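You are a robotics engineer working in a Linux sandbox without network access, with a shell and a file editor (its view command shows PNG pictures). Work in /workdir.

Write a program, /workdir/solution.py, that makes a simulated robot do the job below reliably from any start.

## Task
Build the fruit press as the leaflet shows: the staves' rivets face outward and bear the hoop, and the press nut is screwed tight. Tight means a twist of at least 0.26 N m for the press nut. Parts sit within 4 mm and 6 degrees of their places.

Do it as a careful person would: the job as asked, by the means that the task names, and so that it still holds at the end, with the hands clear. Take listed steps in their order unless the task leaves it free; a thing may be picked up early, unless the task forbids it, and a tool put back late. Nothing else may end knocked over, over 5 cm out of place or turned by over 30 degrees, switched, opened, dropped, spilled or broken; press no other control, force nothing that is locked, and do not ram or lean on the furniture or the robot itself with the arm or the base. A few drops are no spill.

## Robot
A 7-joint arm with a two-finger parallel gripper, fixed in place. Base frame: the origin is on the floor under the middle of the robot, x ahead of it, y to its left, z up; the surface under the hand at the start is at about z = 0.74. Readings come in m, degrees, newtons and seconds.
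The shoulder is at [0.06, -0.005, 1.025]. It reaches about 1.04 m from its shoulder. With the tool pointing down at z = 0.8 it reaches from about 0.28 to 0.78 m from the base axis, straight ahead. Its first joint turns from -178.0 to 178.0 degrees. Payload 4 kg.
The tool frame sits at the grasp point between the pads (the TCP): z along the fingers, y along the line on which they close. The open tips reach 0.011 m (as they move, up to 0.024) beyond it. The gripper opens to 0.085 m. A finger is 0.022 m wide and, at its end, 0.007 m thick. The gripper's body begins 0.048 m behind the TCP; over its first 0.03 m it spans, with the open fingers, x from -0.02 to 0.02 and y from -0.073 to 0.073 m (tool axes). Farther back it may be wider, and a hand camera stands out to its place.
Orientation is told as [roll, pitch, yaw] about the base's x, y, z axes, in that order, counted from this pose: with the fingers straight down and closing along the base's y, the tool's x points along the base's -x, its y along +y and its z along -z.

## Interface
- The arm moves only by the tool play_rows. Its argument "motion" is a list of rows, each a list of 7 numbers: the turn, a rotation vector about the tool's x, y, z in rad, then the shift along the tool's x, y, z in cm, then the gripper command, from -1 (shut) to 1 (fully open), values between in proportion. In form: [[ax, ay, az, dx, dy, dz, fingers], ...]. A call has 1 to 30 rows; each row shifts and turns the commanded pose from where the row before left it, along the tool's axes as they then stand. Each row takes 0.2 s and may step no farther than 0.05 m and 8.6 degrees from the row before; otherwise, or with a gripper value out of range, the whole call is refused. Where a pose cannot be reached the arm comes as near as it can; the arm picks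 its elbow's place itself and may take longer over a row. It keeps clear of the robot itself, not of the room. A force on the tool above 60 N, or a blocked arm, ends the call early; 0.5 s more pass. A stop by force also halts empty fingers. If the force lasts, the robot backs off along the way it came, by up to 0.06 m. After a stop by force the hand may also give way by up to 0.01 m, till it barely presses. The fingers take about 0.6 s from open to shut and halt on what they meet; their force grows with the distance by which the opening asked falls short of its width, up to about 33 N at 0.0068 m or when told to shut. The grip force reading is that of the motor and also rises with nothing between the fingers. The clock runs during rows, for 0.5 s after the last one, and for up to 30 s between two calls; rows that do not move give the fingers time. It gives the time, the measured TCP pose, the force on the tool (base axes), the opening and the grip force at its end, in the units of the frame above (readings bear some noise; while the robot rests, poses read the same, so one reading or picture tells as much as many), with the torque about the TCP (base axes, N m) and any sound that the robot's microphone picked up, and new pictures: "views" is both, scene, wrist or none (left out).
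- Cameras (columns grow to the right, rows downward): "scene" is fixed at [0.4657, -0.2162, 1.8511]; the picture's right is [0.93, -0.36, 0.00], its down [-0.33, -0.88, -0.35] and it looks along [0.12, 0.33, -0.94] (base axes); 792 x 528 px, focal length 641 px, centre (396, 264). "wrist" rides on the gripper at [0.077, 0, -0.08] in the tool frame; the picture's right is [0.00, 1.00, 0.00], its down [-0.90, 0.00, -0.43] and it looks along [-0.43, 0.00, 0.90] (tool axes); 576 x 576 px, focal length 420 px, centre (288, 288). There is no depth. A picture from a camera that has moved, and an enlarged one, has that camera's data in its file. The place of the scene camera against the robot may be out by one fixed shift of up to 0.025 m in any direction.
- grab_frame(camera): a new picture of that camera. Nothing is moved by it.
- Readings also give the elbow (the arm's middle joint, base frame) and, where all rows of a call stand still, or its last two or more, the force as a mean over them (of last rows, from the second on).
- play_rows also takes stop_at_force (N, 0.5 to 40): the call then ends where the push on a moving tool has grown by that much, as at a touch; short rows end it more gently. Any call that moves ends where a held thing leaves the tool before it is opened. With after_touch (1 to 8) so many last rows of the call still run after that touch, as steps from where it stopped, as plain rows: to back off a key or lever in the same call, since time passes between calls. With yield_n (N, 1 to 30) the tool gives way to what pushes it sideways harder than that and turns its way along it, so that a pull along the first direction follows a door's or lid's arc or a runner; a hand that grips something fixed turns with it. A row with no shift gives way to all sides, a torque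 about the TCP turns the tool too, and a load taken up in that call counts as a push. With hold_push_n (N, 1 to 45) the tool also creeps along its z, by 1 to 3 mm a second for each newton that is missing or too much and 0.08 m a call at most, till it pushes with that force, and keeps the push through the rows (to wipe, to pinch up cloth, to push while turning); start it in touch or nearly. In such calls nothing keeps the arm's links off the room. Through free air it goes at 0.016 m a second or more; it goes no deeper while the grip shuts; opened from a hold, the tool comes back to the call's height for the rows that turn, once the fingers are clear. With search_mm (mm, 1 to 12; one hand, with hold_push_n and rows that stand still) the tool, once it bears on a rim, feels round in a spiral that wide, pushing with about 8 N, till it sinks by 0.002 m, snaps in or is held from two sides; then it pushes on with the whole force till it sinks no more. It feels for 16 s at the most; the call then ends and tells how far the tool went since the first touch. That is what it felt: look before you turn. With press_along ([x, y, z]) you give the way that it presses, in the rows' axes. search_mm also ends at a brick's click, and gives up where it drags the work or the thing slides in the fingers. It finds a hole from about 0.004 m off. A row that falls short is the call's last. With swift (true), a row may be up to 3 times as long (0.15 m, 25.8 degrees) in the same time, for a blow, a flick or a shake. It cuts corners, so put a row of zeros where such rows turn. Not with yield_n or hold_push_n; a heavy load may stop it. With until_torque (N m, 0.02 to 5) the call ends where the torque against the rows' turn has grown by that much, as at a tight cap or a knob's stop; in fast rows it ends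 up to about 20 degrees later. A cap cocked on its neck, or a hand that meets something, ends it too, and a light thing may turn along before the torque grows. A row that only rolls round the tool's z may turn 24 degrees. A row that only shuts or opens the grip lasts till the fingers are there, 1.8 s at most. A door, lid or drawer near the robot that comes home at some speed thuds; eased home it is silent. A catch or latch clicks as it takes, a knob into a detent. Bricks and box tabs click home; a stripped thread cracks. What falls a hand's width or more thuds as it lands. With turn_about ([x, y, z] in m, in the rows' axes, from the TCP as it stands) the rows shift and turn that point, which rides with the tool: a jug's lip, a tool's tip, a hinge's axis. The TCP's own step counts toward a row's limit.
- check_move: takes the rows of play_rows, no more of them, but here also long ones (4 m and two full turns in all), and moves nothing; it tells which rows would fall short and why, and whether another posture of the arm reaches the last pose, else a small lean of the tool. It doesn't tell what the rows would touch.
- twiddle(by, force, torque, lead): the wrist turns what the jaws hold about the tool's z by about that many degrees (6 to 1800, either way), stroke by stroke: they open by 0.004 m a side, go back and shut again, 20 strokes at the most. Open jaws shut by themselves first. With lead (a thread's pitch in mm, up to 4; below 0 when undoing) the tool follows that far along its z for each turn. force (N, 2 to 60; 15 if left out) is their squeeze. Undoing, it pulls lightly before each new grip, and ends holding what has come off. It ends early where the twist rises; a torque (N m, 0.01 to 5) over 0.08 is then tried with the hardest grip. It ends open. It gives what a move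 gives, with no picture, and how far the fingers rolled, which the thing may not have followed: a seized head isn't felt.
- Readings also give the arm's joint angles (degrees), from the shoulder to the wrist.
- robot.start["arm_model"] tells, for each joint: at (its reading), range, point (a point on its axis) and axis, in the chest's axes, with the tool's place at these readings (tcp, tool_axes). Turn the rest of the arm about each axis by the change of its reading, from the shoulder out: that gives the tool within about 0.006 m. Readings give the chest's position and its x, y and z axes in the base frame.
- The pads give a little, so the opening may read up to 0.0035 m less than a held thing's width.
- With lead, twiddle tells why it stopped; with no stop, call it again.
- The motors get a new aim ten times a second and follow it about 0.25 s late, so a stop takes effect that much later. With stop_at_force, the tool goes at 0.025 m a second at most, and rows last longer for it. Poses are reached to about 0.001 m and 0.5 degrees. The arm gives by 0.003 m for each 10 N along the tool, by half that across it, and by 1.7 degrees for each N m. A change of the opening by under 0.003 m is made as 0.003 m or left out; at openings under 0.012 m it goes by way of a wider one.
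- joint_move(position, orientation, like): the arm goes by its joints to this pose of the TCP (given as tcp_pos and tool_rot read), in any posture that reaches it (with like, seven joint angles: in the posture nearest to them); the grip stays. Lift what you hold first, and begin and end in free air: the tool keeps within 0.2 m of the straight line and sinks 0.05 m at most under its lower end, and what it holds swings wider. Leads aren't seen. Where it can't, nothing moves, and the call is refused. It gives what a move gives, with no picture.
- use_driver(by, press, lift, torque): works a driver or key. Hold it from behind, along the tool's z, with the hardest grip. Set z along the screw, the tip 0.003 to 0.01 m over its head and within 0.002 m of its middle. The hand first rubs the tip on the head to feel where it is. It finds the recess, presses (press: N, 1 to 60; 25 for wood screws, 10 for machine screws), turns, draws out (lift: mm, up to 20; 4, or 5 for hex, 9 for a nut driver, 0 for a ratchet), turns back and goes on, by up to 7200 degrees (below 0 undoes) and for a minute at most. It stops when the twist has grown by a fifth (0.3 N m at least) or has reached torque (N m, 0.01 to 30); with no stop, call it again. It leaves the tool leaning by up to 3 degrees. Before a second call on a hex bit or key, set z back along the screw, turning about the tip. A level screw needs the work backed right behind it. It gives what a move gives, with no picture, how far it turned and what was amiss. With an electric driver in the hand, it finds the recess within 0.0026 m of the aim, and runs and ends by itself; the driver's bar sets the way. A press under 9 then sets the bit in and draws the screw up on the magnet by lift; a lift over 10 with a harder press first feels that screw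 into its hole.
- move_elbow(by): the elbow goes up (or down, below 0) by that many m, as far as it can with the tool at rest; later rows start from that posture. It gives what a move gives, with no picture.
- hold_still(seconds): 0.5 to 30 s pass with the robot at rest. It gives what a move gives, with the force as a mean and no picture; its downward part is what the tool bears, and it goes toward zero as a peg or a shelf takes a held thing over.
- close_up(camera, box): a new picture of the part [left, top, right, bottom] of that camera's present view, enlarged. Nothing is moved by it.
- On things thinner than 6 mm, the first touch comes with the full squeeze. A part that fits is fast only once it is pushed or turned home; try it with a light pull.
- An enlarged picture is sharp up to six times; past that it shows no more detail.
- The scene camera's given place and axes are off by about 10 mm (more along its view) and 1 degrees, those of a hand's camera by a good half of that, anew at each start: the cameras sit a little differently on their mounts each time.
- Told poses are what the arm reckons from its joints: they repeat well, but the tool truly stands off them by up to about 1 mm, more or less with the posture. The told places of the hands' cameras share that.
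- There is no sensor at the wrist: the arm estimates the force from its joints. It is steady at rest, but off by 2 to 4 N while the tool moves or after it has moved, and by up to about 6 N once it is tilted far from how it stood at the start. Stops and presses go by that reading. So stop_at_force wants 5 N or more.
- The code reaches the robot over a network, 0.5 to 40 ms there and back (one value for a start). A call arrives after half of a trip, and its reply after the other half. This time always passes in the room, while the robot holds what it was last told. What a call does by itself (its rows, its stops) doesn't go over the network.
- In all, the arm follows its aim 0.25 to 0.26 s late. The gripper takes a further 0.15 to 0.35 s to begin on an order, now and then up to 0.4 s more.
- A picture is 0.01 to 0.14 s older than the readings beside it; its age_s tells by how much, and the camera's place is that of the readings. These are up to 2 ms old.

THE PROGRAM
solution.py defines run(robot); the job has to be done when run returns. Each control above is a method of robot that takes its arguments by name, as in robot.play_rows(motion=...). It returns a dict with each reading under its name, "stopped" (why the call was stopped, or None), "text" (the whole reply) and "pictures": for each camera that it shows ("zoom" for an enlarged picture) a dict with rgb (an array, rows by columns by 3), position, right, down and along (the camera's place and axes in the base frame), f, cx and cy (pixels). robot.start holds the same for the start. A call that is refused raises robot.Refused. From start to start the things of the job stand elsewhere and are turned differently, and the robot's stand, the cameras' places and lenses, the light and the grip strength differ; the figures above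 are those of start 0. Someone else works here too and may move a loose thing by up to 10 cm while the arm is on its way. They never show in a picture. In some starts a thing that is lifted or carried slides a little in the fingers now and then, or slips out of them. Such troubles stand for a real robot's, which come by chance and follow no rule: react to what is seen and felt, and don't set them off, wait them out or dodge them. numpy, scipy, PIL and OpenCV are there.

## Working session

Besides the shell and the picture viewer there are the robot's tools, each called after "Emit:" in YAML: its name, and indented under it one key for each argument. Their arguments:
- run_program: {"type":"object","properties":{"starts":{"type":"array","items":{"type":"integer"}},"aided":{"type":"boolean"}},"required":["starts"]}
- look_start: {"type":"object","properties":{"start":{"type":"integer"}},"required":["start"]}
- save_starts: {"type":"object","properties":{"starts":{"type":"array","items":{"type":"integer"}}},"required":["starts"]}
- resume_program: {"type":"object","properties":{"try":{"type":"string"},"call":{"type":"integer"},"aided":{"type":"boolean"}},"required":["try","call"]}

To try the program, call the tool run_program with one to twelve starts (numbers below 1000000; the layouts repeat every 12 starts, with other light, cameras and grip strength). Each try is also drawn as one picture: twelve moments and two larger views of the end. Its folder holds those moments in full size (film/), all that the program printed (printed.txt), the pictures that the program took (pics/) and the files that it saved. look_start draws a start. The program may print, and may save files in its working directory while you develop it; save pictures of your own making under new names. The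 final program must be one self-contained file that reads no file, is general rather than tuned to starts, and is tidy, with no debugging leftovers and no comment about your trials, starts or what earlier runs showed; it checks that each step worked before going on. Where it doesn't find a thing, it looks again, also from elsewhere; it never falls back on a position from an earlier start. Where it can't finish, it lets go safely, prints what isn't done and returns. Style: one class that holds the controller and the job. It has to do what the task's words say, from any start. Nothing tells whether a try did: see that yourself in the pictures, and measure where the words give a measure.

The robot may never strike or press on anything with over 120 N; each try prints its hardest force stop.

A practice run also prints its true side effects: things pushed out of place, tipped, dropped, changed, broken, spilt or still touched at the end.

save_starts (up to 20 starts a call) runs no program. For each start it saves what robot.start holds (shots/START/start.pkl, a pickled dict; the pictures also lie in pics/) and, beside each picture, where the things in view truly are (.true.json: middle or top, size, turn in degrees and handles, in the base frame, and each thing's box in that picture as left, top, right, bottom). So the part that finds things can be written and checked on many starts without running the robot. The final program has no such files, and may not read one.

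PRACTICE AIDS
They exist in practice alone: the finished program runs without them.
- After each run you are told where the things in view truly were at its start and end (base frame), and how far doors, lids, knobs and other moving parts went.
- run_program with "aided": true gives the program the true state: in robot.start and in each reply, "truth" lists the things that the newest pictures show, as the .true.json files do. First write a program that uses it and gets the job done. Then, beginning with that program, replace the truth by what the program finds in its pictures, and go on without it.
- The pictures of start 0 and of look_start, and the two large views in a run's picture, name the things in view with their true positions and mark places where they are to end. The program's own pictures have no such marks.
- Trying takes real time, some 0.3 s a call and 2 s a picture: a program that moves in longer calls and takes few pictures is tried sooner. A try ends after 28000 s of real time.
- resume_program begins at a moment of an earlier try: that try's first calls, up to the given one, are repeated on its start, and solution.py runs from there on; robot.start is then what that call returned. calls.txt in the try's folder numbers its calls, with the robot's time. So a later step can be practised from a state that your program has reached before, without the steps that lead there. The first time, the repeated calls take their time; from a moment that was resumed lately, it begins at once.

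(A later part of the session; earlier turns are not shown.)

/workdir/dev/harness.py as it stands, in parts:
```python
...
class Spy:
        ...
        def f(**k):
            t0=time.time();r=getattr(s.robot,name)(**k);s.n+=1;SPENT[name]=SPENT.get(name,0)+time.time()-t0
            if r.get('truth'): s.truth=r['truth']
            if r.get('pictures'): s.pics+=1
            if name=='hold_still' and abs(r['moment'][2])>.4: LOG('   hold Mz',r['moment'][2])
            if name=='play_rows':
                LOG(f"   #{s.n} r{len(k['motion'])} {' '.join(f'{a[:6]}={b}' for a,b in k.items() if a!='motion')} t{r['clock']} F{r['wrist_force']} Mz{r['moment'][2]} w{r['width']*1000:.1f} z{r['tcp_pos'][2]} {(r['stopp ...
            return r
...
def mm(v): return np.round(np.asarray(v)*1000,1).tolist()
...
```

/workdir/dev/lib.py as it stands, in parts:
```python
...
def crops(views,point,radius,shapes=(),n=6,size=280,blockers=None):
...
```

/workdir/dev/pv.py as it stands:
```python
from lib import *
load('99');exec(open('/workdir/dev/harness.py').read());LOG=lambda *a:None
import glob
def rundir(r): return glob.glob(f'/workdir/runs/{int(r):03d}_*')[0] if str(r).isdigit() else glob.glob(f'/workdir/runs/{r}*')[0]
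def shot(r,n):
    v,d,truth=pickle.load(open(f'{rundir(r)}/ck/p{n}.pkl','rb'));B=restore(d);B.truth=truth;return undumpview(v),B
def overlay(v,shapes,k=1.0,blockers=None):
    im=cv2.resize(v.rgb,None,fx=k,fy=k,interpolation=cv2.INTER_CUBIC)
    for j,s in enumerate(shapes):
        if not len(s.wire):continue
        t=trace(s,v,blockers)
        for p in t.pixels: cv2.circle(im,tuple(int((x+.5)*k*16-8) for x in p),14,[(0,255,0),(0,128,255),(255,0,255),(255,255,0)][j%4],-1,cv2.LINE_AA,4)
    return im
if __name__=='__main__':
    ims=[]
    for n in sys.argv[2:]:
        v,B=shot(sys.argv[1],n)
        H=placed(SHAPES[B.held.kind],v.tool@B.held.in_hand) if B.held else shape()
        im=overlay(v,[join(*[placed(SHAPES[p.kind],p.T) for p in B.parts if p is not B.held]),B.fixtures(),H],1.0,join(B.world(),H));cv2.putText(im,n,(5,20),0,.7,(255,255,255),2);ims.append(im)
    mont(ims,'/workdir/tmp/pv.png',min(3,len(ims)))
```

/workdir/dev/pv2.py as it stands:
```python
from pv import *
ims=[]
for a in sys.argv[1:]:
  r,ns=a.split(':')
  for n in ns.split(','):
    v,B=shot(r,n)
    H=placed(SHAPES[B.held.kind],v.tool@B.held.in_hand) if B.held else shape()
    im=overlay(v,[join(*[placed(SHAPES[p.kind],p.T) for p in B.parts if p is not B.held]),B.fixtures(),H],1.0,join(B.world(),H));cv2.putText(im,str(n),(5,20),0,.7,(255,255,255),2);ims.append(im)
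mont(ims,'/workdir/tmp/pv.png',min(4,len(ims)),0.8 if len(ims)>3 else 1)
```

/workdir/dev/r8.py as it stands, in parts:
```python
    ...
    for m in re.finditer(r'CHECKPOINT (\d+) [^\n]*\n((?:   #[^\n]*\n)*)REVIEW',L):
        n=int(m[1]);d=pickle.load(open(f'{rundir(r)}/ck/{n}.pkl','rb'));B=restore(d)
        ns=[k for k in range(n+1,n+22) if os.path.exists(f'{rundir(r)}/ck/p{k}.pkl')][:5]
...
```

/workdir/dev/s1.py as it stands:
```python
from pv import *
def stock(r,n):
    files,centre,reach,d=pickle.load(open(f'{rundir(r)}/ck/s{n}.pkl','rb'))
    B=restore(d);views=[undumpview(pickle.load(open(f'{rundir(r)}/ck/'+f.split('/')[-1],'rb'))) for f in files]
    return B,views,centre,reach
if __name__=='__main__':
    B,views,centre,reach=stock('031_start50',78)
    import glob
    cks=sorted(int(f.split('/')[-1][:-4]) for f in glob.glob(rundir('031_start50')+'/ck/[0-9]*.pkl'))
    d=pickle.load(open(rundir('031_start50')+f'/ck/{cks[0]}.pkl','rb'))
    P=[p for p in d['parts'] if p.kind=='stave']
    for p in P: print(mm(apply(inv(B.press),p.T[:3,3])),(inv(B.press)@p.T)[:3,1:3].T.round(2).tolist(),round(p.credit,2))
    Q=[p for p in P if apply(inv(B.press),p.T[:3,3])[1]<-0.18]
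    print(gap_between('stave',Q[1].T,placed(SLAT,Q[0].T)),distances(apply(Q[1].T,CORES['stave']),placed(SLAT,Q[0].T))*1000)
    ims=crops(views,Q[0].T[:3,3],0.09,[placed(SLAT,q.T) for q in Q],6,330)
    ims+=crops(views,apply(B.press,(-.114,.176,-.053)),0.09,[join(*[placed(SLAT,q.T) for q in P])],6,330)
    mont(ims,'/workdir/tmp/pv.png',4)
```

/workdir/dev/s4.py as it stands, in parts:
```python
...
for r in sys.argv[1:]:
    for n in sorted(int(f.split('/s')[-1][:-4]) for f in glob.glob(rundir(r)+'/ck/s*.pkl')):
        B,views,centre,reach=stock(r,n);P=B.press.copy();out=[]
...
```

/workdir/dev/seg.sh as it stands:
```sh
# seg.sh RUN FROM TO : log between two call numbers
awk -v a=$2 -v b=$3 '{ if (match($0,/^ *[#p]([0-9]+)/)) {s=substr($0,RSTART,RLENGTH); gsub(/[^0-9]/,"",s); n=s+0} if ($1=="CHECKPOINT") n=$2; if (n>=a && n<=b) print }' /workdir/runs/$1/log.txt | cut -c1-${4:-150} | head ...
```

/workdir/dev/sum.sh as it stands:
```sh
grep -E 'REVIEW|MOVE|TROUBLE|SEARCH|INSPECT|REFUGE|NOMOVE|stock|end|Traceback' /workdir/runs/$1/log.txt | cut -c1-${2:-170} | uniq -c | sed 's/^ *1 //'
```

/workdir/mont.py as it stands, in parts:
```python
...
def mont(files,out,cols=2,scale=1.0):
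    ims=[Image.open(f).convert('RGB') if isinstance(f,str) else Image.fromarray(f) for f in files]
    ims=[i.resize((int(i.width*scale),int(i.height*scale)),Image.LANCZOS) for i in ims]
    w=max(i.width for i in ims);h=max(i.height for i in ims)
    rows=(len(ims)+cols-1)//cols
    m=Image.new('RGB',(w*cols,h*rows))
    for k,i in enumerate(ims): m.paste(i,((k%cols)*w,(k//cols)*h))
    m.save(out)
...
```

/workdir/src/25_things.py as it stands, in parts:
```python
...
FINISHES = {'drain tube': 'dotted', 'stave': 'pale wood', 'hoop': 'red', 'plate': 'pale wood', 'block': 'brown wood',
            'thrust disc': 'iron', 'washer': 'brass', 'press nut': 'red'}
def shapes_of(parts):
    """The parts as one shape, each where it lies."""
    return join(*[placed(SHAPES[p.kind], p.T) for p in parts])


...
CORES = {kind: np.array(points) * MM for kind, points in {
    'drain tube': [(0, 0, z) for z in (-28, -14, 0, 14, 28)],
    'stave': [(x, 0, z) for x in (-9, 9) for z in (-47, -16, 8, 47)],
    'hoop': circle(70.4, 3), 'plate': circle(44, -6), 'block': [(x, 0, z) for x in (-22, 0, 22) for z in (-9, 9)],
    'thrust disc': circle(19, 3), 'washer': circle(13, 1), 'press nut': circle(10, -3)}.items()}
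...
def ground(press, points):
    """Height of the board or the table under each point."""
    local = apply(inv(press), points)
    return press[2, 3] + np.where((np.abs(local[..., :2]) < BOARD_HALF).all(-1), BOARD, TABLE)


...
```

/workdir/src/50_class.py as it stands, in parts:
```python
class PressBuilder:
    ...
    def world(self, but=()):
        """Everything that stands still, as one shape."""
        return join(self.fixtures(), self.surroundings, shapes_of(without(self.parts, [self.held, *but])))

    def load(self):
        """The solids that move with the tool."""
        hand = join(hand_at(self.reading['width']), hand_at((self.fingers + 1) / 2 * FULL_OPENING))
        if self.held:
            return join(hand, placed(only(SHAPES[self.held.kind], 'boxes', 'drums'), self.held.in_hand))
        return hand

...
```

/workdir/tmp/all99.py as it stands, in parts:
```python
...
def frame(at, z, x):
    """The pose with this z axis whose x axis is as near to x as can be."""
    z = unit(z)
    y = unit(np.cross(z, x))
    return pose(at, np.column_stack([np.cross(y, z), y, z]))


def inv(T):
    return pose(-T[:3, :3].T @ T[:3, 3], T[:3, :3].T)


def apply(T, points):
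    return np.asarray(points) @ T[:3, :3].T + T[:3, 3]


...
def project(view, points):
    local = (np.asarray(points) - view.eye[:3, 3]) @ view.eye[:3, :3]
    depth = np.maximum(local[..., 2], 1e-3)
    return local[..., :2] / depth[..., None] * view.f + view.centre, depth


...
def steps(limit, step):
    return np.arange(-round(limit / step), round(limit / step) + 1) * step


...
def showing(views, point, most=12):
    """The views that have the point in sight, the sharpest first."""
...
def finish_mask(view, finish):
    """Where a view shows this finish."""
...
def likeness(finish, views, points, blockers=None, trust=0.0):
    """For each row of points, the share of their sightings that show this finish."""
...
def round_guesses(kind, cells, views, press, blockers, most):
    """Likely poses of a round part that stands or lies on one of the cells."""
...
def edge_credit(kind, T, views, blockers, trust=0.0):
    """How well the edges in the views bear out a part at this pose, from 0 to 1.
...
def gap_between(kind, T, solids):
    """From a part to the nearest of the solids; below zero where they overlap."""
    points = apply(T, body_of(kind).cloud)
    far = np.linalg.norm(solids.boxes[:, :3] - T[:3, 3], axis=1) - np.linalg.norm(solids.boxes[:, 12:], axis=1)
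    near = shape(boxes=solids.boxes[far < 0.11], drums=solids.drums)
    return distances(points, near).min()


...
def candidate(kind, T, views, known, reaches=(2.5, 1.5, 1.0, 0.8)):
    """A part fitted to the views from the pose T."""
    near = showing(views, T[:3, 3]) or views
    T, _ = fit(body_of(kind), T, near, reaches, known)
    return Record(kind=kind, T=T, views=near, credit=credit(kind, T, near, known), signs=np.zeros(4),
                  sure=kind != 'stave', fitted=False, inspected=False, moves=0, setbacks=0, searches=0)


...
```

```bash
cd /workdir; for s in 83 72 70 66; do echo == $s; sh dev/sum.sh 033_start$s 170 | grep -vE 'INSPECT|REVIEW' | awk '/chaos drop/{buf=""} {buf=buf"\n"$0} END{print buf}' | head -16; done
```

```text
== 83

TROUBLE chaos drop drain tube [-152.1, 113.4, 175.1]
TROUBLE 112 RuntimeError('the drain tube has slipped out of the fingers')
SEARCH drain tube 0 [-56.3, 50.0, 226.4]
  stock s130 6 views; new [] lacking {'drain tube': 1, 'stave': 3}
SEARCH drain tube 1 [-56.3, 50.0, 226.4]
  stock s157 9 views; new [('stave', 0.57, [-85, -7, -47], 0, 0), ('stave', 0.55, [-226, 146, -46], 1, 0), ('stave', 0.48, [-264, 188, -7], 0, 0)] lacking {'drain tube': 
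SEARCH drain tube 2 [-56.3, 50.0, 226.4]
  stock s227 21 views; new [] lacking {'drain tube': 1, 'stave': 1}
SEARCH drain tube 3 [-56.3, 50.0, 226.4]
  stock s294 22 views; new [('stave', 0.38, [-268, 191, -14], 0, 0)] lacking {'drain tube': 1}
SEARCH drain tube 4 [-56.3, 50.0, 226.4]
  stock s364 21 views; new [('stave', 0.41, [-368, -175, -43], 0, 0)] lacking {'drain tube': 1}
  stock s432 22 views; new [] lacking {'drain tube': 1, 'stave': 1}
SEARCH stave 0 [-368.0, -174.6, -42.9]
  stock s453 5 views; new [] lacking {'drain tube': 1, 'stave': 1}
== 72

TROUBLE chaos drop plate [92.3, -12.7, 208.7]
TROUBLE 1126 RuntimeError('the plate has slipped out of the fingers')
SEARCH plate 0 [-0.5, 1.4, 228.4]
  stock s1144 6 views; new [] lacking {'plate': 1}
SEARCH plate 1 [-0.5, 1.4, 228.4]
  stock s1171 9 views; new [] lacking {'plate': 1}
SEARCH plate 2 [-0.5, 1.4, 228.4]
  stock s1238 22 views; new [] lacking {'plate': 1}
SEARCH plate 3 [-0.5, 1.4, 228.4]
  stock s1305 22 views; new [] lacking {'plate': 1}
SEARCH plate 4 [-0.5, 1.4, 228.4]
  stock s1372 22 views; new [] lacking {'plate': 1}
  stock s1439 22 views; new [] lacking {'plate': 1}
  stock s1506 22 views; new [] lacking {'plate': 1}
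  stock s1573 22 views; new [] lacking {'plate': 1}
== 70

TROUBLE chaos drop washer [130.1, 6.5, 129.9]
TROUBLE 1318 RuntimeError('the washer has slipped out of the fingers')
SEARCH washer 0 [32.4, 5.3, 191.8]
  stock s1336 6 views; new [] lacking {'washer': 1}
SEARCH washer 1 [32.4, 5.3, 191.8]
  stock s1363 9 views; new [] lacking {'washer': 1}
SEARCH washer 2 [32.4, 5.3, 191.8]
  stock s1430 22 views; new [] lacking {'washer': 1}
SEARCH washer 3 [32.4, 5.3, 191.8]
  stock s1497 22 views; new [] lacking {'washer': 1}
SEARCH washer 4 [32.4, 5.3, 191.8]
  stock s1564 22 views; new [] lacking {'washer': 1}
  stock s1631 22 views; new [] lacking {'washer': 1}
  stock s1698 22 views; new [] lacking {'washer': 1}
  stock s1765 22 views; new [] lacking {'washer': 1}
== 66

TROUBLE chaos drop hoop [236.3, 77.9, -3.2]
TROUBLE 1294 RuntimeError('the hoop has slipped out of the fingers')
SEARCH hoop 0 [233.7, 86.7, 65.1]
  stock s1312 6 views; new [('hoop', 0.74, [234, 80, -50], 1, 0)] lacking {}
MOVE hoop>press firm c1.6 w12 g7 l0/0 sure True to [-0.0, 0.0, 70.5] from [233.8, 79.8, -49.8]
TROUBLE 1322 RuntimeError('the hoop has slipped out of the fingers')
SEARCH hoop 0 [242.3, 119.3, 235.0]
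  stock s1340 6 views; new [('hoop', 0.68, [247, 140, -49], 1, 0)] lacking {}
MOVE hoop>press firm c3.8 w12 g7 l45/45 sure True to [-0.0, 0.0, 70.5] from [247.2, 140.1, -49.1]
TROUBLE 1356 RuntimeError('the hoop has slid too far in the fingers')
REFUGE flat [200.0, 60.0, -45.0]
TROUBLE 1357 RuntimeError('the hoop has slipped out of the fingers')
SEARCH hoop 0 [200.4, 59.7, 29.8]
  stock s1375 6 views; new [] lacking {'hoop': 1}
SEARCH hoop 1 [200.4, 59.7, 29.8]
```

```bash
cd /workdir/dev && cat > s5.py <<'E'
from s1 import *
# s5.py run:n:x,y,z(base):radius ...
ims=[]
for a in sys.argv[1:]:
    r,n,p,rd=a.split(':');B,views,centre,reach=stock(r,n);p=np.array(eval(p))
    print(r,mm(apply(inv(B.press),p)))
    ims+=crops(views,p,float(rd),[shapes_of(B.parts)],4,330,B.world())
mont(ims,'/workdir/tmp/pv.png',4)
E
python3 s5.py 033_start83:157:0.323,0.47,0.764:0.1 033_start72:1171:0.664,-0.011,0.767:0.1 033_start70:1336:0.658,-0.192,0.798:0.06 033_start66:1375:0.395,-0.385,0.844:0.15
```

```text
033_start83 [-113.1, 30.5, -44.0]
033_start72 [166.0, -67.2, -41.6]
033_start70 [82.0, 28.0, -10.7]
033_start66 [-17.0, 21.6, 35.6]
```

View /workdir/tmp/pv.png

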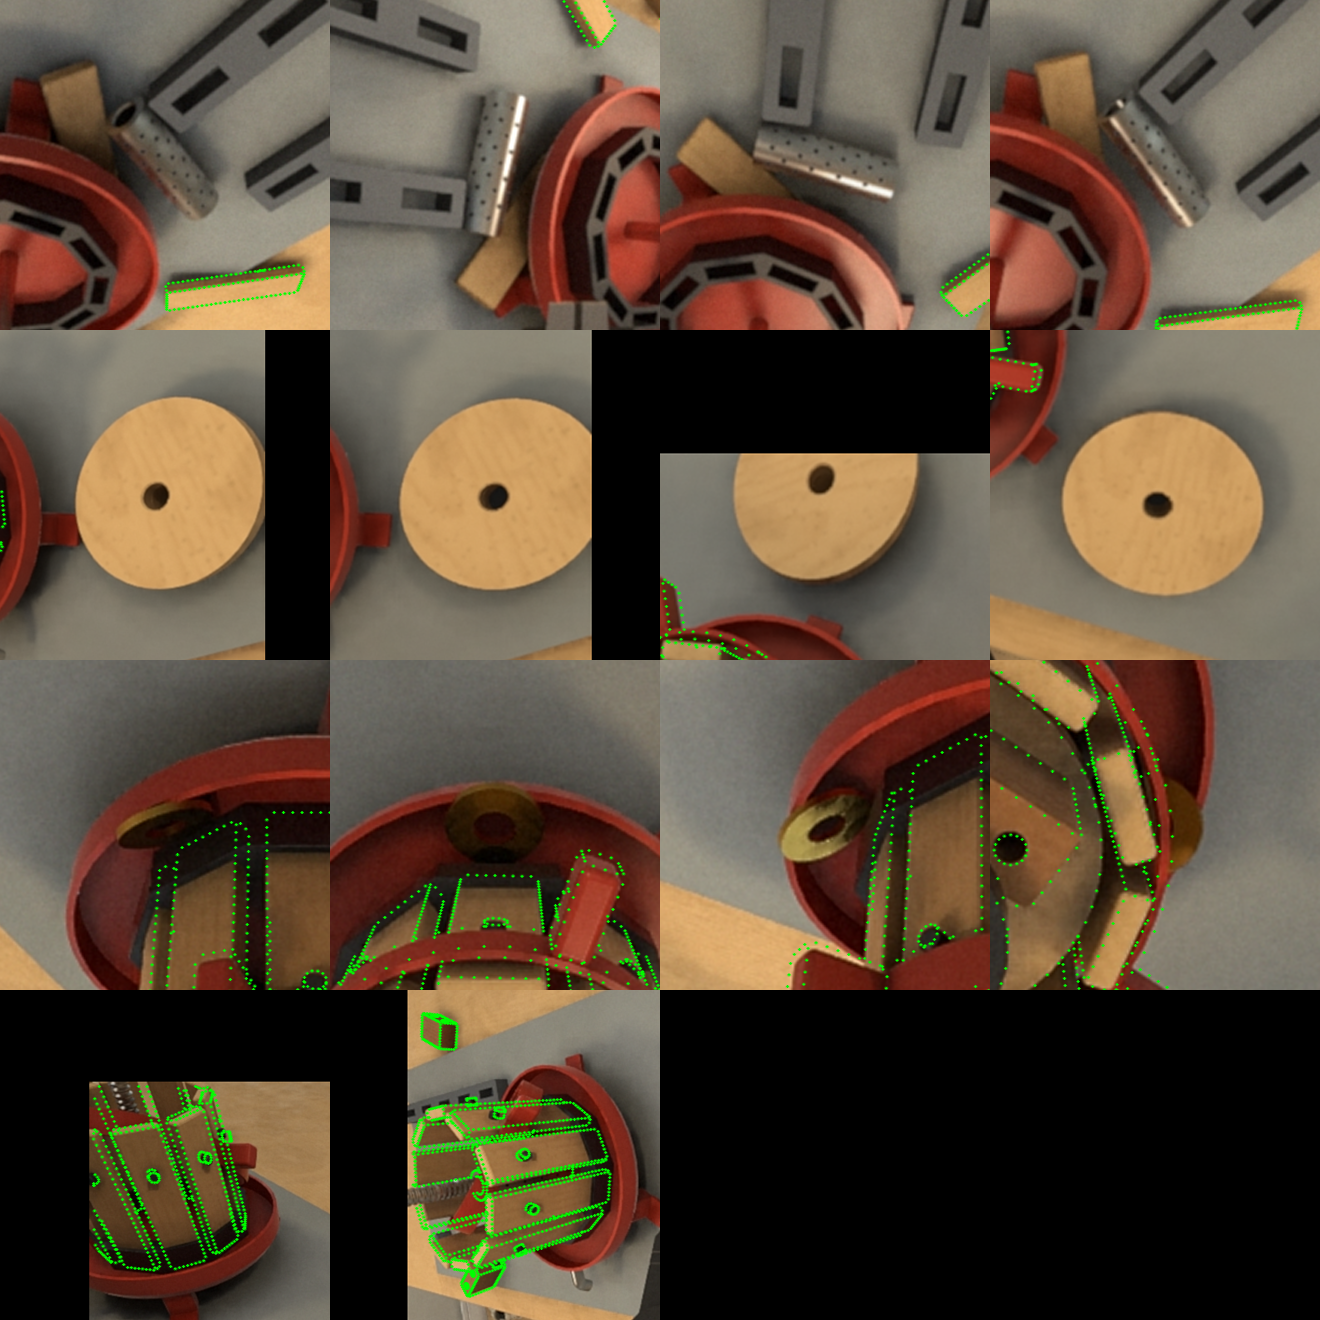

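```bash
cd /workdir && sh dev/sum.sh 033_start65 150 | awk '/chaos drop washer/{f=1} f' | grep -E 'MOVE|stock' | head -18; grep -n 'did not close on the washer' runs/033_start65/log.txt | head -3; n=$(grep -n 'did not close on the washer' runs/033_start65/log.txt | head -1 | cut -d: -f1); sed -n "$((n-11)),${n}p" runs/033_start65/log.txt | cut -c1-150; n=$(grep -n 'MOVE washer' runs/033_start65/log.txt | tail -1 | cut -d: -f1); sed -n "$n,$((n+12))p" runs/033_start65/log.txt | cut -c1-150; sh dev/seg.sh 033_start66 1340 1358 150 30
```

```text
  stock s1447 6 views; new [('washe', 0.84, [229, 6, -57], 1, 0)] lacking {}
MOVE washer>press firm c6.1 w36 g7 l1/0 sure True to [-0.0, -0.0, 129.5] from [228.9, 5.6, -57.0]
  stock s1475 6 views; new [('washe', 0.84, [229, 5, -57], 1, 0)] lacking {}
MOVE washer>press firm c6.3 w36 g7 l2/0 sure True to [-0.0, -0.0, 129.5] from [228.6, 5.0, -57.3]
  stock s1504 6 views; new [('washe', 0.84, [228, 5, -57], 1, 0)] lacking {}
MOVE washer>press firm c6.6 w36 g7 l3/0 sure True to [-0.0, -0.0, 129.5] from [228.5, 5.2, -57.4]
  stock s1532 6 views; new [('washe', 0.81, [229, 6, -57], 1, 0)] lacking {}
MOVE washer>press firm c6.1 w36 g7 l1/0 sure True to [-0.0, -0.0, 129.5] from [228.6, 5.5, -56.9]
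  stock s1560 6 views; new [('washe', 0.83, [231, 7, -57], 1, 0)] lacking {}
MOVE washer>press firm c6.3 w36 g7 l2/0 sure True to [-0.0, -0.0, 129.5] from [230.8, 6.6, -57.1]
  stock s1588 6 views; new [('washe', 0.78, [231, 7, -57], 1, 0)] lacking {}
MOVE washer>press firm c6.1 w36 g7 l1/0 sure True to [-0.0, -0.0, 129.5] from [230.8, 6.6, -57.1]
  stock s1616 6 views; new [('washe', 0.81, [226, 10, -57], 1, 0)] lacking {}
MOVE washer>press firm c6.1 w36 g7 l0/0 sure True to [-0.0, -0.0, 129.5] from [226.0, 9.5, -57.0]
  stock s1645 6 views; new [('washe', 0.81, [224, 13, -57], 1, 0)] lacking {}
MOVE washer>press firm c6.1 w36 g7 l1/0 sure True to [-0.0, -0.0, 129.5] from [224.0, 12.8, -57.2]
MOVE press nut>press firm c0.8 w32 g7 l14/15 sure True to [0.0, 0.0, 152.7] from [460.9, 42.9, -54.2]
1497:TROUBLE 1457 RuntimeError('the fingers did not close on the washer as they should')
1519:TROUBLE 1486 RuntimeError('the fingers did not close on the washer as they should')
1540:TROUBLE 1514 RuntimeError('the fingers did not close on the washer as they should')
CHECKPOINT 1447  clock 2125.5 real 2529 cpu 259 rss 582 {'play': 1676, 'hold': 214, 'grab': 159, 'clos': 3}
MOVE washer>press firm c6.1 w36 g7 l1/0 sure True to [-0.0, -0.0, 129.5] from [228.9, 5.6, -57.0]
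   #1448 r23  t2136.1 F[-0.3, 1.5, -0.2] Mz0.07 w50.3 z0.8451  
  p1450 confirm washer credit 0.82 [0.2, -0.1, -0.0] [0.0, -0.0, -0.0] 
   #1451 r2  t2138.1 F[-2.5, -1.0, 0.4] Mz0.08 w50.3 z0.8055  
   #1452 r5 stop_a=8 t2139.6 F[1.7, -1.0, 1.4] Mz-0.01 w50.3 z0.7839  
   #1453 r5 stop_a=6 t2141.2 F[0.7, -0.9, 0.1] Mz0.11 w50.3 z0.7751  
   #1454 r1  t2142.7 F[0.3, -0.8, 4.0] Mz0.1 w0.0 z0.7774  
   #1455 r1  t2144.0 F[0.6, -0.8, -0.6] Mz0.03 w50.3 z0.7748  
   #1456 r3  t2145.2 F[0.7, 0.0, 1.1] Mz0.01 w50.3 z0.7957  
   #1457 r2  t2146.1 F[-0.4, -0.2, 0.2] Mz0.07 w50.3 z0.8451  
TROUBLE 1457 RuntimeError('the fingers did not close on the washer as they should')
MOVE washer>press firm c6.1 w36 g7 l1/0 sure True to [-0.0, -0.0, 129.5] from [224.0, 12.8, -57.2]
   #1646 r18  t2457.7 F[1.3, -0.2, 1.3] Mz0.1 w50.0 z0.8454  
  p1648 confirm washer credit 0.76 [-0.1, -0.2, -0.0] [0.0, -0.0, 0.1] 
   #1649 r3  t2459.9 F[1.4, -1.9, 0.5] Mz0.18 w50.0 z0.8046  
   #1650 r5 stop_a=8 t2461.4 F[0.4, -0.1, 0.4] Mz0.13 w50.0 z0.7839  
   #1651 r5 stop_a=6 t2463.0 F[0.3, 0.4, -0.2] Mz0.23 w50.0 z0.7747  
   #1652 r1  t2464.8 F[0.7, 0.1, -0.3] Mz0.23 w35.2 z0.7749  
   #1653 r4 stop_a=20 t2466.1 F[-0.6, -1.5, -0.3] Mz-0.04 w35.2 z0.7876  
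   #1654 r3  t2467.3 F[-2.2, -0.2, 0.3] Mz0.05 w35.2 z0.8198  
   #1655 r30  t2473.9 F[-1.2, -1.6, -1.2] Mz0.13 w35.2 z1.0596  
   #1656 r8  t2476.1 F[-0.9, -0.7, 1.4] Mz0.11 w35.2 z1.0119  
  p1658 hold credit 0.90 [-0.0, -0.6, -0.0] [-0.1, -0.0, -0.4]
   #1659 r1  t2477.9 F[-0.2, -1.8, 0.2] Mz0.14 w35.2 z1.0086  
CHECKPOINT 1340  clock 1922.7 real 2198 cpu 235 rss 566 {'play': 1399, 'hold': 191, 'grab': 142, 'clos': 3}
MOVE hoop>press firm c3.8 w12 g7 l45/45 sure True to [-0.0, 0.0, 70.5] from [247.2, 140.1, -49.1]
   #1341 r5  t1926.7 F[-0.4, 0.3, -0.8] Mz-0.13 w26.0 z0.8293  
  p1343 confirm hoop credit 0.76 [-0.0, 0.1, -0.0] [-0.1, 0.0, 0.1] 
   #1344 r2  t1929.5 F[-0.4, 1.2, -0.1] Mz-0.13 w26.0 z0.8029  
   #1345 r5 stop_a=8 t1931.1 F[-0.1, 0.2, 0.4] Mz-0.15 w26.0 z0.7848  
   #1346 r4 stop_a=6 t1932.4 F[-0.5, 0.2, 0.1] Mz-0.13 w26.0 z0.7806  
   #1347 r1  t1933.5 F[0.0, 0.1, -0.6] Mz-0.09 w12.1 z0.7804  
   #1348 r4 stop_a=20 t1935.6 F[0.3, 2.1, -0.3] Mz-0.09 w12.1 z0.7913  
   #1349 r25  t1941.8 F[0.4, 1.0, -2.3] Mz-0.15 w12.1 z1.0885  
   #1350 r12  t1944.8 F[2.4, 3.7, 1.0] Mz0.07 w12.3 z0.951  
  p1352 hold credit 0.38 [-0.0, 0.5, -0.0] [1.0, -0.0, -0.6]
   #1353 r1  t1947.3 F[-0.3, -0.5, -0.3] Mz-0.26 w0.0 z0.971 stopped in row 1: the held thing left the tool; the commanded pose is  
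  p1355 hold credit 0.36 [0.0, 0.0, -0.0] [0.0, -0.0, -0.1]
   #1356 r1  t1950.0 F[-1.4, 1.0, -0.4] Mz-0.04 w0.0 z0.9505  
TROUBLE 1356 RuntimeError('the hoop has slid too far in the fingers')
CHECKPOINT 1356  clock 1950.0 real 2240 cpu 237 rss 566 {'play': 1433, 'hold': 197, 'grab': 143, 'clos': 3}
REFUGE flat [200.0, 60.0, -45.0]
   #1357 r28  t1957.3 F[1.0, 1.2, 1.0] Mz0.0 w0.0 z0.8577  
TROUBLE 1357 RuntimeError('the hoop has slipped out of the fingers')
CHECKPOINT 1357  clock 1957.3 real 2246 cpu 238 rss 566 {'play': 1437, 'hold': 197, 'grab': 143, 'clos': 3}
SEARCH hoop 0 [200.4, 59.7, 29.8]
   #1358 r4  t1959.5 F[1.3, 0.3, 0.5] Mz-0.02 w0.0 z0.9023  
```

```bash
cd /workdir/dev && python3 pv2.py 033_start66:1343,1352,1355 033_start65:1450; sh seg.sh 033_start66 1312 1323 150 30;  grep -h -A3 'MOVE hoop' ../runs/03[12]*/log.txt | grep MOVE | cut -c1-110
```

```text
CHECKPOINT 1312  clock 1882.1 real 2164 cpu 232 rss 566 {'play': 1376, 'hold': 187, 'grab': 138, 'clos': 3}
MOVE hoop>press firm c1.6 w12 g7 l0/0 sure True to [-0.0, 0.0, 70.5] from [233.8, 79.8, -49.8]
   #1313 r12  t1888.3 F[-0.1, 0.3, -1.6] Mz0.11 w26.0 z0.8469  
  p1315 confirm hoop credit 0.77 [0.0, 0.0, -0.0] [0.0, 0.0, 0.0] 
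   #1316 r3  t1890.5 F[-0.6, -1.2, -0.4] Mz0.1 w26.0 z0.807  
   #1317 r5 stop_a=8 t1892.0 F[0.3, -0.1, -0.4] Mz0.15 w26.0 z0.7857  
   #1318 r5 stop_a=6 t1893.5 F[0.5, 0.4, -0.2] Mz0.24 w26.0 z0.7771  
   #1319 r1  t1894.6 F[0.6, 1.1, 0.5] Mz0.07 w12.1 z0.7771  
   #1320 r4 stop_a=20 t1895.9 F[0.0, 0.3, -3.4] Mz-0.07 w12.1 z0.7889  
   #1321 r3  t1897.0 F[1.3, 0.8, -2.0] Mz-0.04 w12.1 z0.8233  
   #1322 r30  t1899.1 F[1.2, -0.2, 0.5] Mz-0.02 w0.0 z1.0505 stopped in row 7: the held thing left the tool; the commanded pose is  
TROUBLE 1322 RuntimeError('the hoop has slipped out of the fingers')
CHECKPOINT 1322  clock 1899.1 real 2178 cpu 233 rss 566 {'play': 1388, 'hold': 187, 'grab': 139, 'clos': 3}
SEARCH hoop 0 [242.3, 119.3, 235.0]
   #1323 r8  t1901.4 F[0.3, 0.6, -0.3] Mz-0.08 w0.0 z1.0104  
MOVE hoop>flat firm c2.6 w4 g7 l15/15 sure True to [220.0, 40.0, -46.0] from [232.9, 110.2, -48.0]
MOVE hoop>press firm c1.2 w12 g7 l15/15 sure True to [0.0, 0.0, 70.5] from [220.9, 40.1, -48.9]
MOVE hoop>press firm c1.2 w12 g7 l15/15 sure True to [-0.0, 0.0, 70.5] from [216.3, 127.0, -47.8]
MOVE hoop>press firm c1.2 w12 g7 l15/15 sure True to [0.0, 0.0, 70.5] from [254.0, 117.2, -48.3]
MOVE hoop>press firm c1.2 w12 g7 l15/15 sure True to [0.0, 0.0, 70.5] from [234.9, 77.7, -48.6]
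MOVE hoop>press firm c1.3 w12 g7 l15/15 sure True to [0.0, 0.0, 70.5] from [235.4, 77.5, -49.1]
MOVE hoop>flat firm c2.7 w4 g7 l15/15 sure True to [220.0, 40.0, -46.0] from [233.0, 109.9, -48.4]
MOVE hoop>press firm c1.3 w12 g7 l15/15 sure True to [-0.0, 0.0, 70.5] from [220.4, 39.6, -49.0]
MOVE hoop>press firm c1.2 w12 g7 l15/15 sure True to [0.0, 0.0, 70.5] from [268.0, 71.3, -49.0]
MOVE hoop>press firm c1.2 w12 g7 l15/15 sure True to [-0.0, 0.0, 70.5] from [234.8, 78.0, -47.9]
MOVE hoop>press firm c1.3 w12 g7 l16/15 sure True to [-0.0, -0.0, 70.5] from [216.0, 127.1, -49.2]
MOVE hoop>press firm c1.2 w12 g7 l15/15 sure True to [0.0, 0.0, 70.5] from [234.7, 78.0, -47.6]
MOVE hoop>press firm c1.2 w12 g7 l15/15 sure True to [0.0, 0.0, 70.5] from [234.9, 77.9, -47.5]
```

View /workdir/tmp/pv.png

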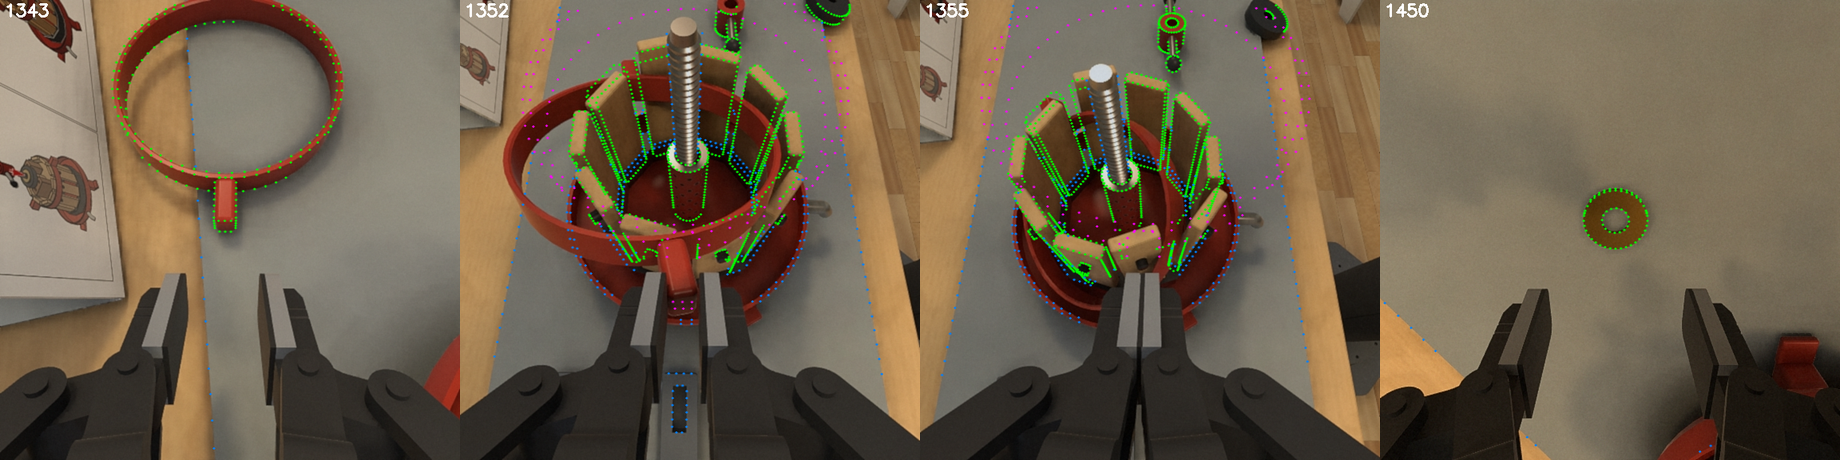

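```bash
cd /workdir/dev && cat > s6.py <<'E'
from s1 import *
r,n=sys.argv[1].split(':');kind=sys.argv[2];p=np.array(eval(sys.argv[3]))
B,views,centre,reach=stock(r,n);known=B.world()
middle=apply(inv(B.press),centre)
cells=apply(B.press,[(middle[0]+x,middle[1]+y,0) for x in steps(reach[0],.004) for y in steps(reach[1],.004)])
t=time.time();G=round_guesses(kind,cells,views,B.press,known,5);print(time.time()-t)
for T in G:
    c=candidate(kind,T,views,known)
    print(mm(T[:3,3]-p),mm(c.T[:3,3]-p),c.T[:3,2].round(2),round(c.credit,2),round(edge_credit(kind,c.T,c.views,known),2),round(1000*gap_between(kind,c.T,known),1))
cell=np.r_[p[:2],ground(B.press,p)]
print('cell likeness',likeness(FINISHES[kind],views,cell[None,None]+CORES[kind][:4]*(1,1,0)+.012*Z))
E
python3 s6.py 033_start83:157 'drain tube' 0.323,0.47,0.764;python3 s6.py 033_start83:227 'drain tube' 0.323,0.47,0.764
```

```text
2.200664758682251
[-0.6, 0.6, -0.3] [-0.9, 0.7, -0.4] [0.8  0.6  0.01] 0.33 0.53 0.3
[-128.0, 92.3, 3.8] [-129.3, 93.0, 2.8] [-0.68  0.73  0.08] 0.23 0.4 -7.4
[-1.1, 0.5, -0.8] [-0.9, 0.7, -0.3] [0.8  0.6  0.01] 0.33 0.53 0.4
[-18.2, -15.8, -7.8] [-16.8, -15.4, -8.5] [0.78 0.63 0.07] 0.19 0.34 -5.4
[-100.8, 64.0, 1.6] [-100.1, 63.4, 3.1] [-0.71  0.71 -0.  ] 0.12 0.34 -7.2
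cell likeness [0.55554012]
3.5788426399230957
[-90.5, 56.7, -3.2] [-89.8, 57.3, -4.7] [-0.71  0.71 -0.01] 0.0 0.47 -6.5
[-0.9, 0.7, -1.0] [-0.8, 0.7, -1.1] [ 0.81  0.59 -0.01] 0.14 0.51 -0.3
[-48.8, 16.5, -5.2] [-48.2, 15.9, -4.9] [-0.71  0.71  0.01] 0.18 0.44 -6.3
[-87.4, 55.0, -5.3] [-87.2, 55.1, -5.9] [-0.69  0.72 -0.07] 0.0 0.42 -7.5
[-0.7, 0.9, -0.5] [-0.8, 0.7, -1.2] [ 0.81  0.59 -0.01] 0.14 0.51 -0.3
cell likeness [0.28570408]
```

```bash
cd /workdir/dev && cat > s7.py <<'E'
from s1 import *
ims=[]
def show(views,T,n=4):
    p=T[:3,3]
    for v in showing(views,p,12)[::3][:n]:
        px,dep=project(v,p);k=220/(2*.06*v.f/dep);M=np.array([[k,0,110-k*px[0]],[0,k,110-k*px[1]]])
        grey=v.light.mean(2);size=int(v.f*0.017)//2*2+1
        strokes=[np.ones((1,size)),np.ones((size,1)),np.eye(size-2),np.eye(size-2)[::-1]]
        pit=np.min([cv2.morphologyEx(grey,cv2.MORPH_BLACKHAT,k.astype(np.uint8)) for k in strokes],0)
        a=cv2.warpAffine(v.rgb,M,(220,220),flags=cv2.INTER_CUBIC)
        b=np.dstack([np.clip(pit*1200,0,255).astype(np.uint8)]*2+[finish_mask(v,'dotted')*160])
        ims.extend([a,cv2.warpAffine(b,M,(220,220),flags=cv2.INTER_NEAREST)])
for n in (157,227):
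    B,views,centre,reach=stock('033_start83',n)
    show(views,frame((0.3222,0.4707,0.7635),(.8,.6,0),Z),3)
for r in sorted(glob.glob('/workdir/runs/03[123]_*')):
    r=r.split('/')[-1]
    n=min(int(f.split('/s')[-1][:-4]) for f in glob.glob(rundir(r)+'/ck/s*.pkl'));B,views,centre,reach=stock(r,n)
    d=pickle.load(open(rundir(r)+f'/ck/{n}.pkl','rb'));P=[p for p in d['parts'] if p.kind=='drain tube'][0]
    near=showing(views,P.T[:3,3]);print(r,round(P.credit,2),round(edge_credit('drain tube',P.T,near,B.world()),2),likeness('dotted',near,apply(P.T,CORES['drain tube'])[None],B.world()).round(2),round(P.T[2,2],1))
    if r.endswith(('60','66')): show(views,P.T,3)
mont(ims,'/workdir/tmp/pv.png',6)
E
python3 s7.py
```

```text
031_start49 0.82 0.82 [0.92] 1.0
031_start50 0.75 0.75 [0.92] 1.0
031_start52 0.65 0.65 [0.88] 1.0
031_start53 0.73 0.73 [0.89] 1.0
031_start54 0.67 0.67 [1.] -0.0
031_start60 0.56 0.55 [0.86] 1.0
032_start61 0.73 0.73 [0.94] 1.0
032_start62 0.75 0.75 [0.93] 1.0
032_start63 0.7 0.7 [0.84] 1.0
032_start64 0.78 0.78 [0.82] 1.0
032_start68 0.72 0.72 [0.85] 1.0
032_start69 0.7 0.7 [0.85] 1.0
033_start65 0.8 0.8 [0.9] 1.0
033_start66 0.64 0.64 [0.8] 0.0
033_start67 0.79 0.79 [0.96] 1.0
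033_start70 0.69 0.69 [0.92] 1.0
033_start72 0.52 0.52 [0.81] 1.0
033_start83 0.59 0.6 [0.78] 1.0
```

View /workdir/tmp/pv.png

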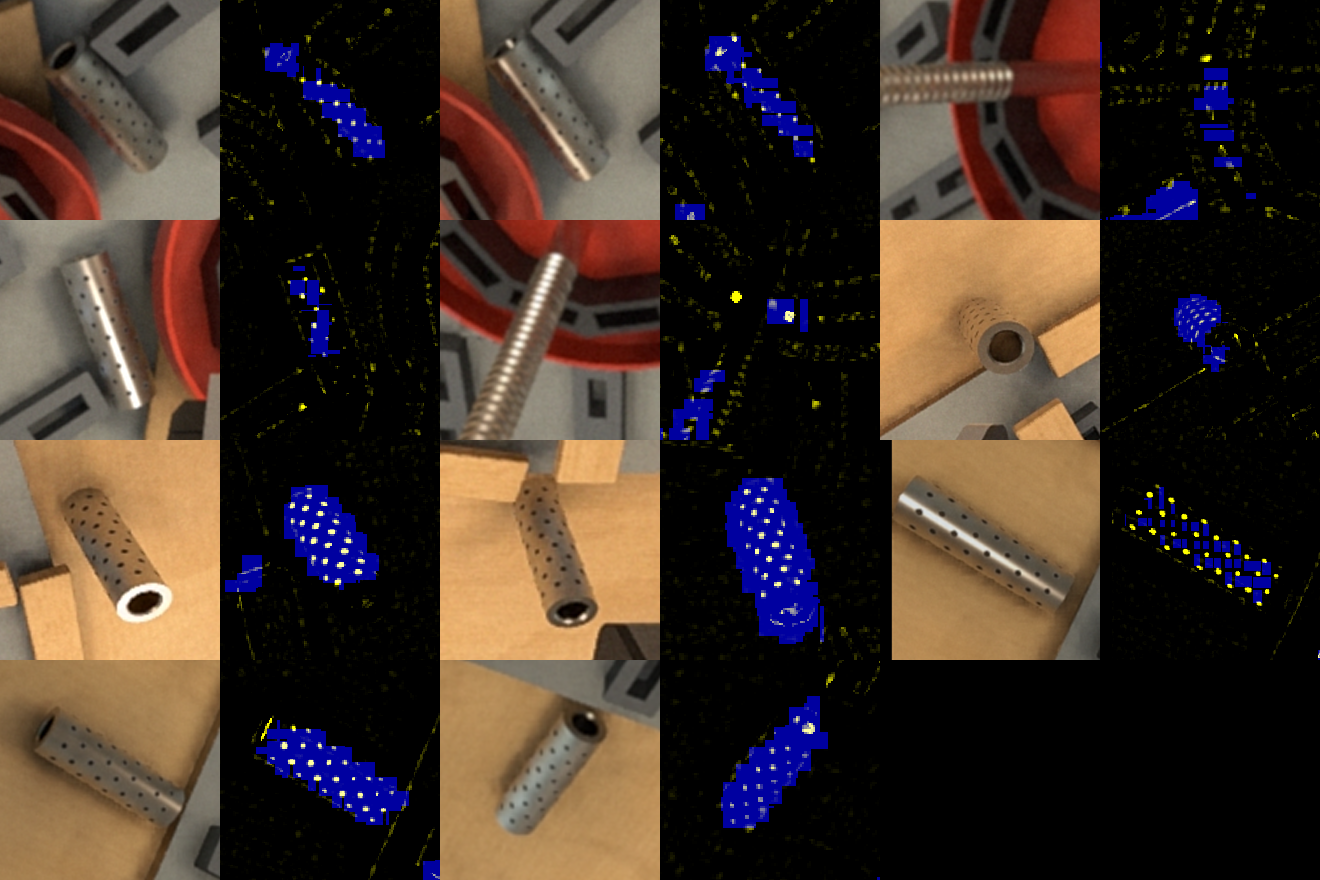

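```bash
cd /workdir/dev && cat > s8.py <<'E'
from s1 import *
def masks(v):
    red,green,blue=np.moveaxis(cv2.GaussianBlur(v.light,(0,0),0.8)-v.grey,2,0);warm=red-green
    grey=v.light.mean(2);size=int(v.f*0.017)//2*2+1
    strokes=[np.ones((1,size)),np.ones((size,1)),np.eye(size-2),np.eye(size-2)[::-1]]
    pit=np.min([cv2.morphologyEx(grey,cv2.MORPH_BLACKHAT,k.astype(np.uint8)) for k in strokes],0)
    out=[]
    for th,w,c in VAR:
        dots=(pit>th)&(pit>=cv2.dilate(pit,np.ones((3,3),np.uint8)))&(warm<.36)
        out.append((cv2.boxFilter(dots.astype(np.float32),-1,(w*size,w*size),normalize=False)>c).astype(np.uint8))
    return out
VAR=[(.1,3,2.5),(.1,3,1.5),(.1,4,2.5),(.1,5,3.5),(.07,4,2.5),(.07,4,3.5),(.07,5,4.5)];print(VAR)
def run(r,n,T):
    B,views,centre,reach=stock(r,n);known=B.world();near=showing(views,T[:3,3]);M=[masks(v) for v in views]
    pts=apply(B.press,[(x,y,-.045) for x in steps(.5,.01) for y in steps(.18,.01)]);pts=pts[(np.linalg.norm(pts-T[:3,3],axis=1)>.07)&(np.abs(apply(inv(B.press),pts)-apply(inv(B.press),centre))[:,:2]<reach).all(1)]
    res=[]
    for i in range(len(VAR)):
        for v,m in zip(views,M): v.maps['dotted']=m[i]
        bg=likeness('dotted',views,pts[:,None]+CORES['drain tube'][:,::-1])
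        res.append(f"{likeness('dotted',near,apply(T,CORES['drain tube'])[None],known)[0]:.2f}/{np.quantile(bg,.995):.2f}")
    print(r[9:],n,*res)
for n in (130,157,227,294): run('033_start83',n,frame((0.3222,0.4707,0.7635),(.8,.6,0),Z))
for r in '031_start60 033_start66 033_start72 033_start83 032_start64 031_start54 033_start65'.split():
    ns=sorted(int(f.split('/s')[-1][:-4]) for f in glob.glob(rundir(r)+'/ck/s*.pkl'))
    for n in ns[:3 if r[-2:] in('65','66','72') else 1]:
        try: d=pickle.load(open(rundir(r)+f'/ck/{n}.pkl','rb'))
        except: continue
        P=[p for p in d['parts'] if p.kind=='drain tube' and not p.fitted]
        if P: run(r,n,P[0].T)
E
python3 s8.py
```

```text
[(0.1, 3, 2.5), (0.1, 3, 1.5), (0.1, 4, 2.5), (0.1, 5, 3.5), (0.07, 4, 2.5), (0.07, 4, 3.5), (0.07, 5, 4.5)]
83 130 0.41/0.21 0.68/0.25 0.77/0.25 0.82/0.29 0.82/0.33 0.64/0.25 0.82/0.29
83 157 0.52/0.24 0.67/0.33 0.76/0.33 0.70/0.30 0.97/0.45 0.85/0.32 0.91/0.36
83 227 0.19/0.14 0.56/0.26 0.59/0.25 0.67/0.23 0.74/0.39 0.59/0.26 0.63/0.31
83 294 0.31/0.12 0.71/0.23 0.74/0.22 0.77/0.23 0.77/0.36 0.69/0.23 0.74/0.27
60 78 0.86/0.33 0.90/0.48 0.96/0.49 0.98/0.53 1.00/0.67 0.98/0.54 1.00/0.62
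66 77 0.80/0.24 0.90/0.37 0.92/0.38 0.90/0.40 0.92/0.49 0.90/0.35 0.90/0.42
66 109 0.87/0.10 0.97/0.17 1.00/0.17 1.00/0.17 1.00/0.28 0.97/0.19 1.00/0.20
72 77 0.81/0.19 0.87/0.32 0.89/0.30 0.83/0.35 0.93/0.42 0.87/0.29 0.89/0.34
72 109 0.87/0.09 0.97/0.18 1.00/0.15 1.00/0.16 1.00/0.27 1.00/0.13 1.00/0.21
83 98 0.78/0.15 0.88/0.26 0.90/0.23 0.92/0.24 1.00/0.35 1.00/0.24 1.00/0.27
64 78 0.82/0.35 0.96/0.47 0.96/0.52 0.98/0.57 0.98/0.64 0.98/0.50 0.98/0.57
54 77 1.00/0.40 1.00/0.57 1.00/0.60 1.00/0.65 1.00/0.84 1.00/0.71 1.00/0.79
65 77 0.90/0.33 0.95/0.50 0.95/0.56 0.97/0.60 0.95/0.68 0.95/0.53 0.97/0.64
65 109 0.80/0.10 0.96/0.17 1.00/0.17 1.00/0.17 1.00/0.40 1.00/0.28 1.00/0.37
65 134 0.79/0.11 0.95/0.23 0.89/0.16 0.95/0.18 0.89/0.41 0.89/0.26 0.89/0.27
```

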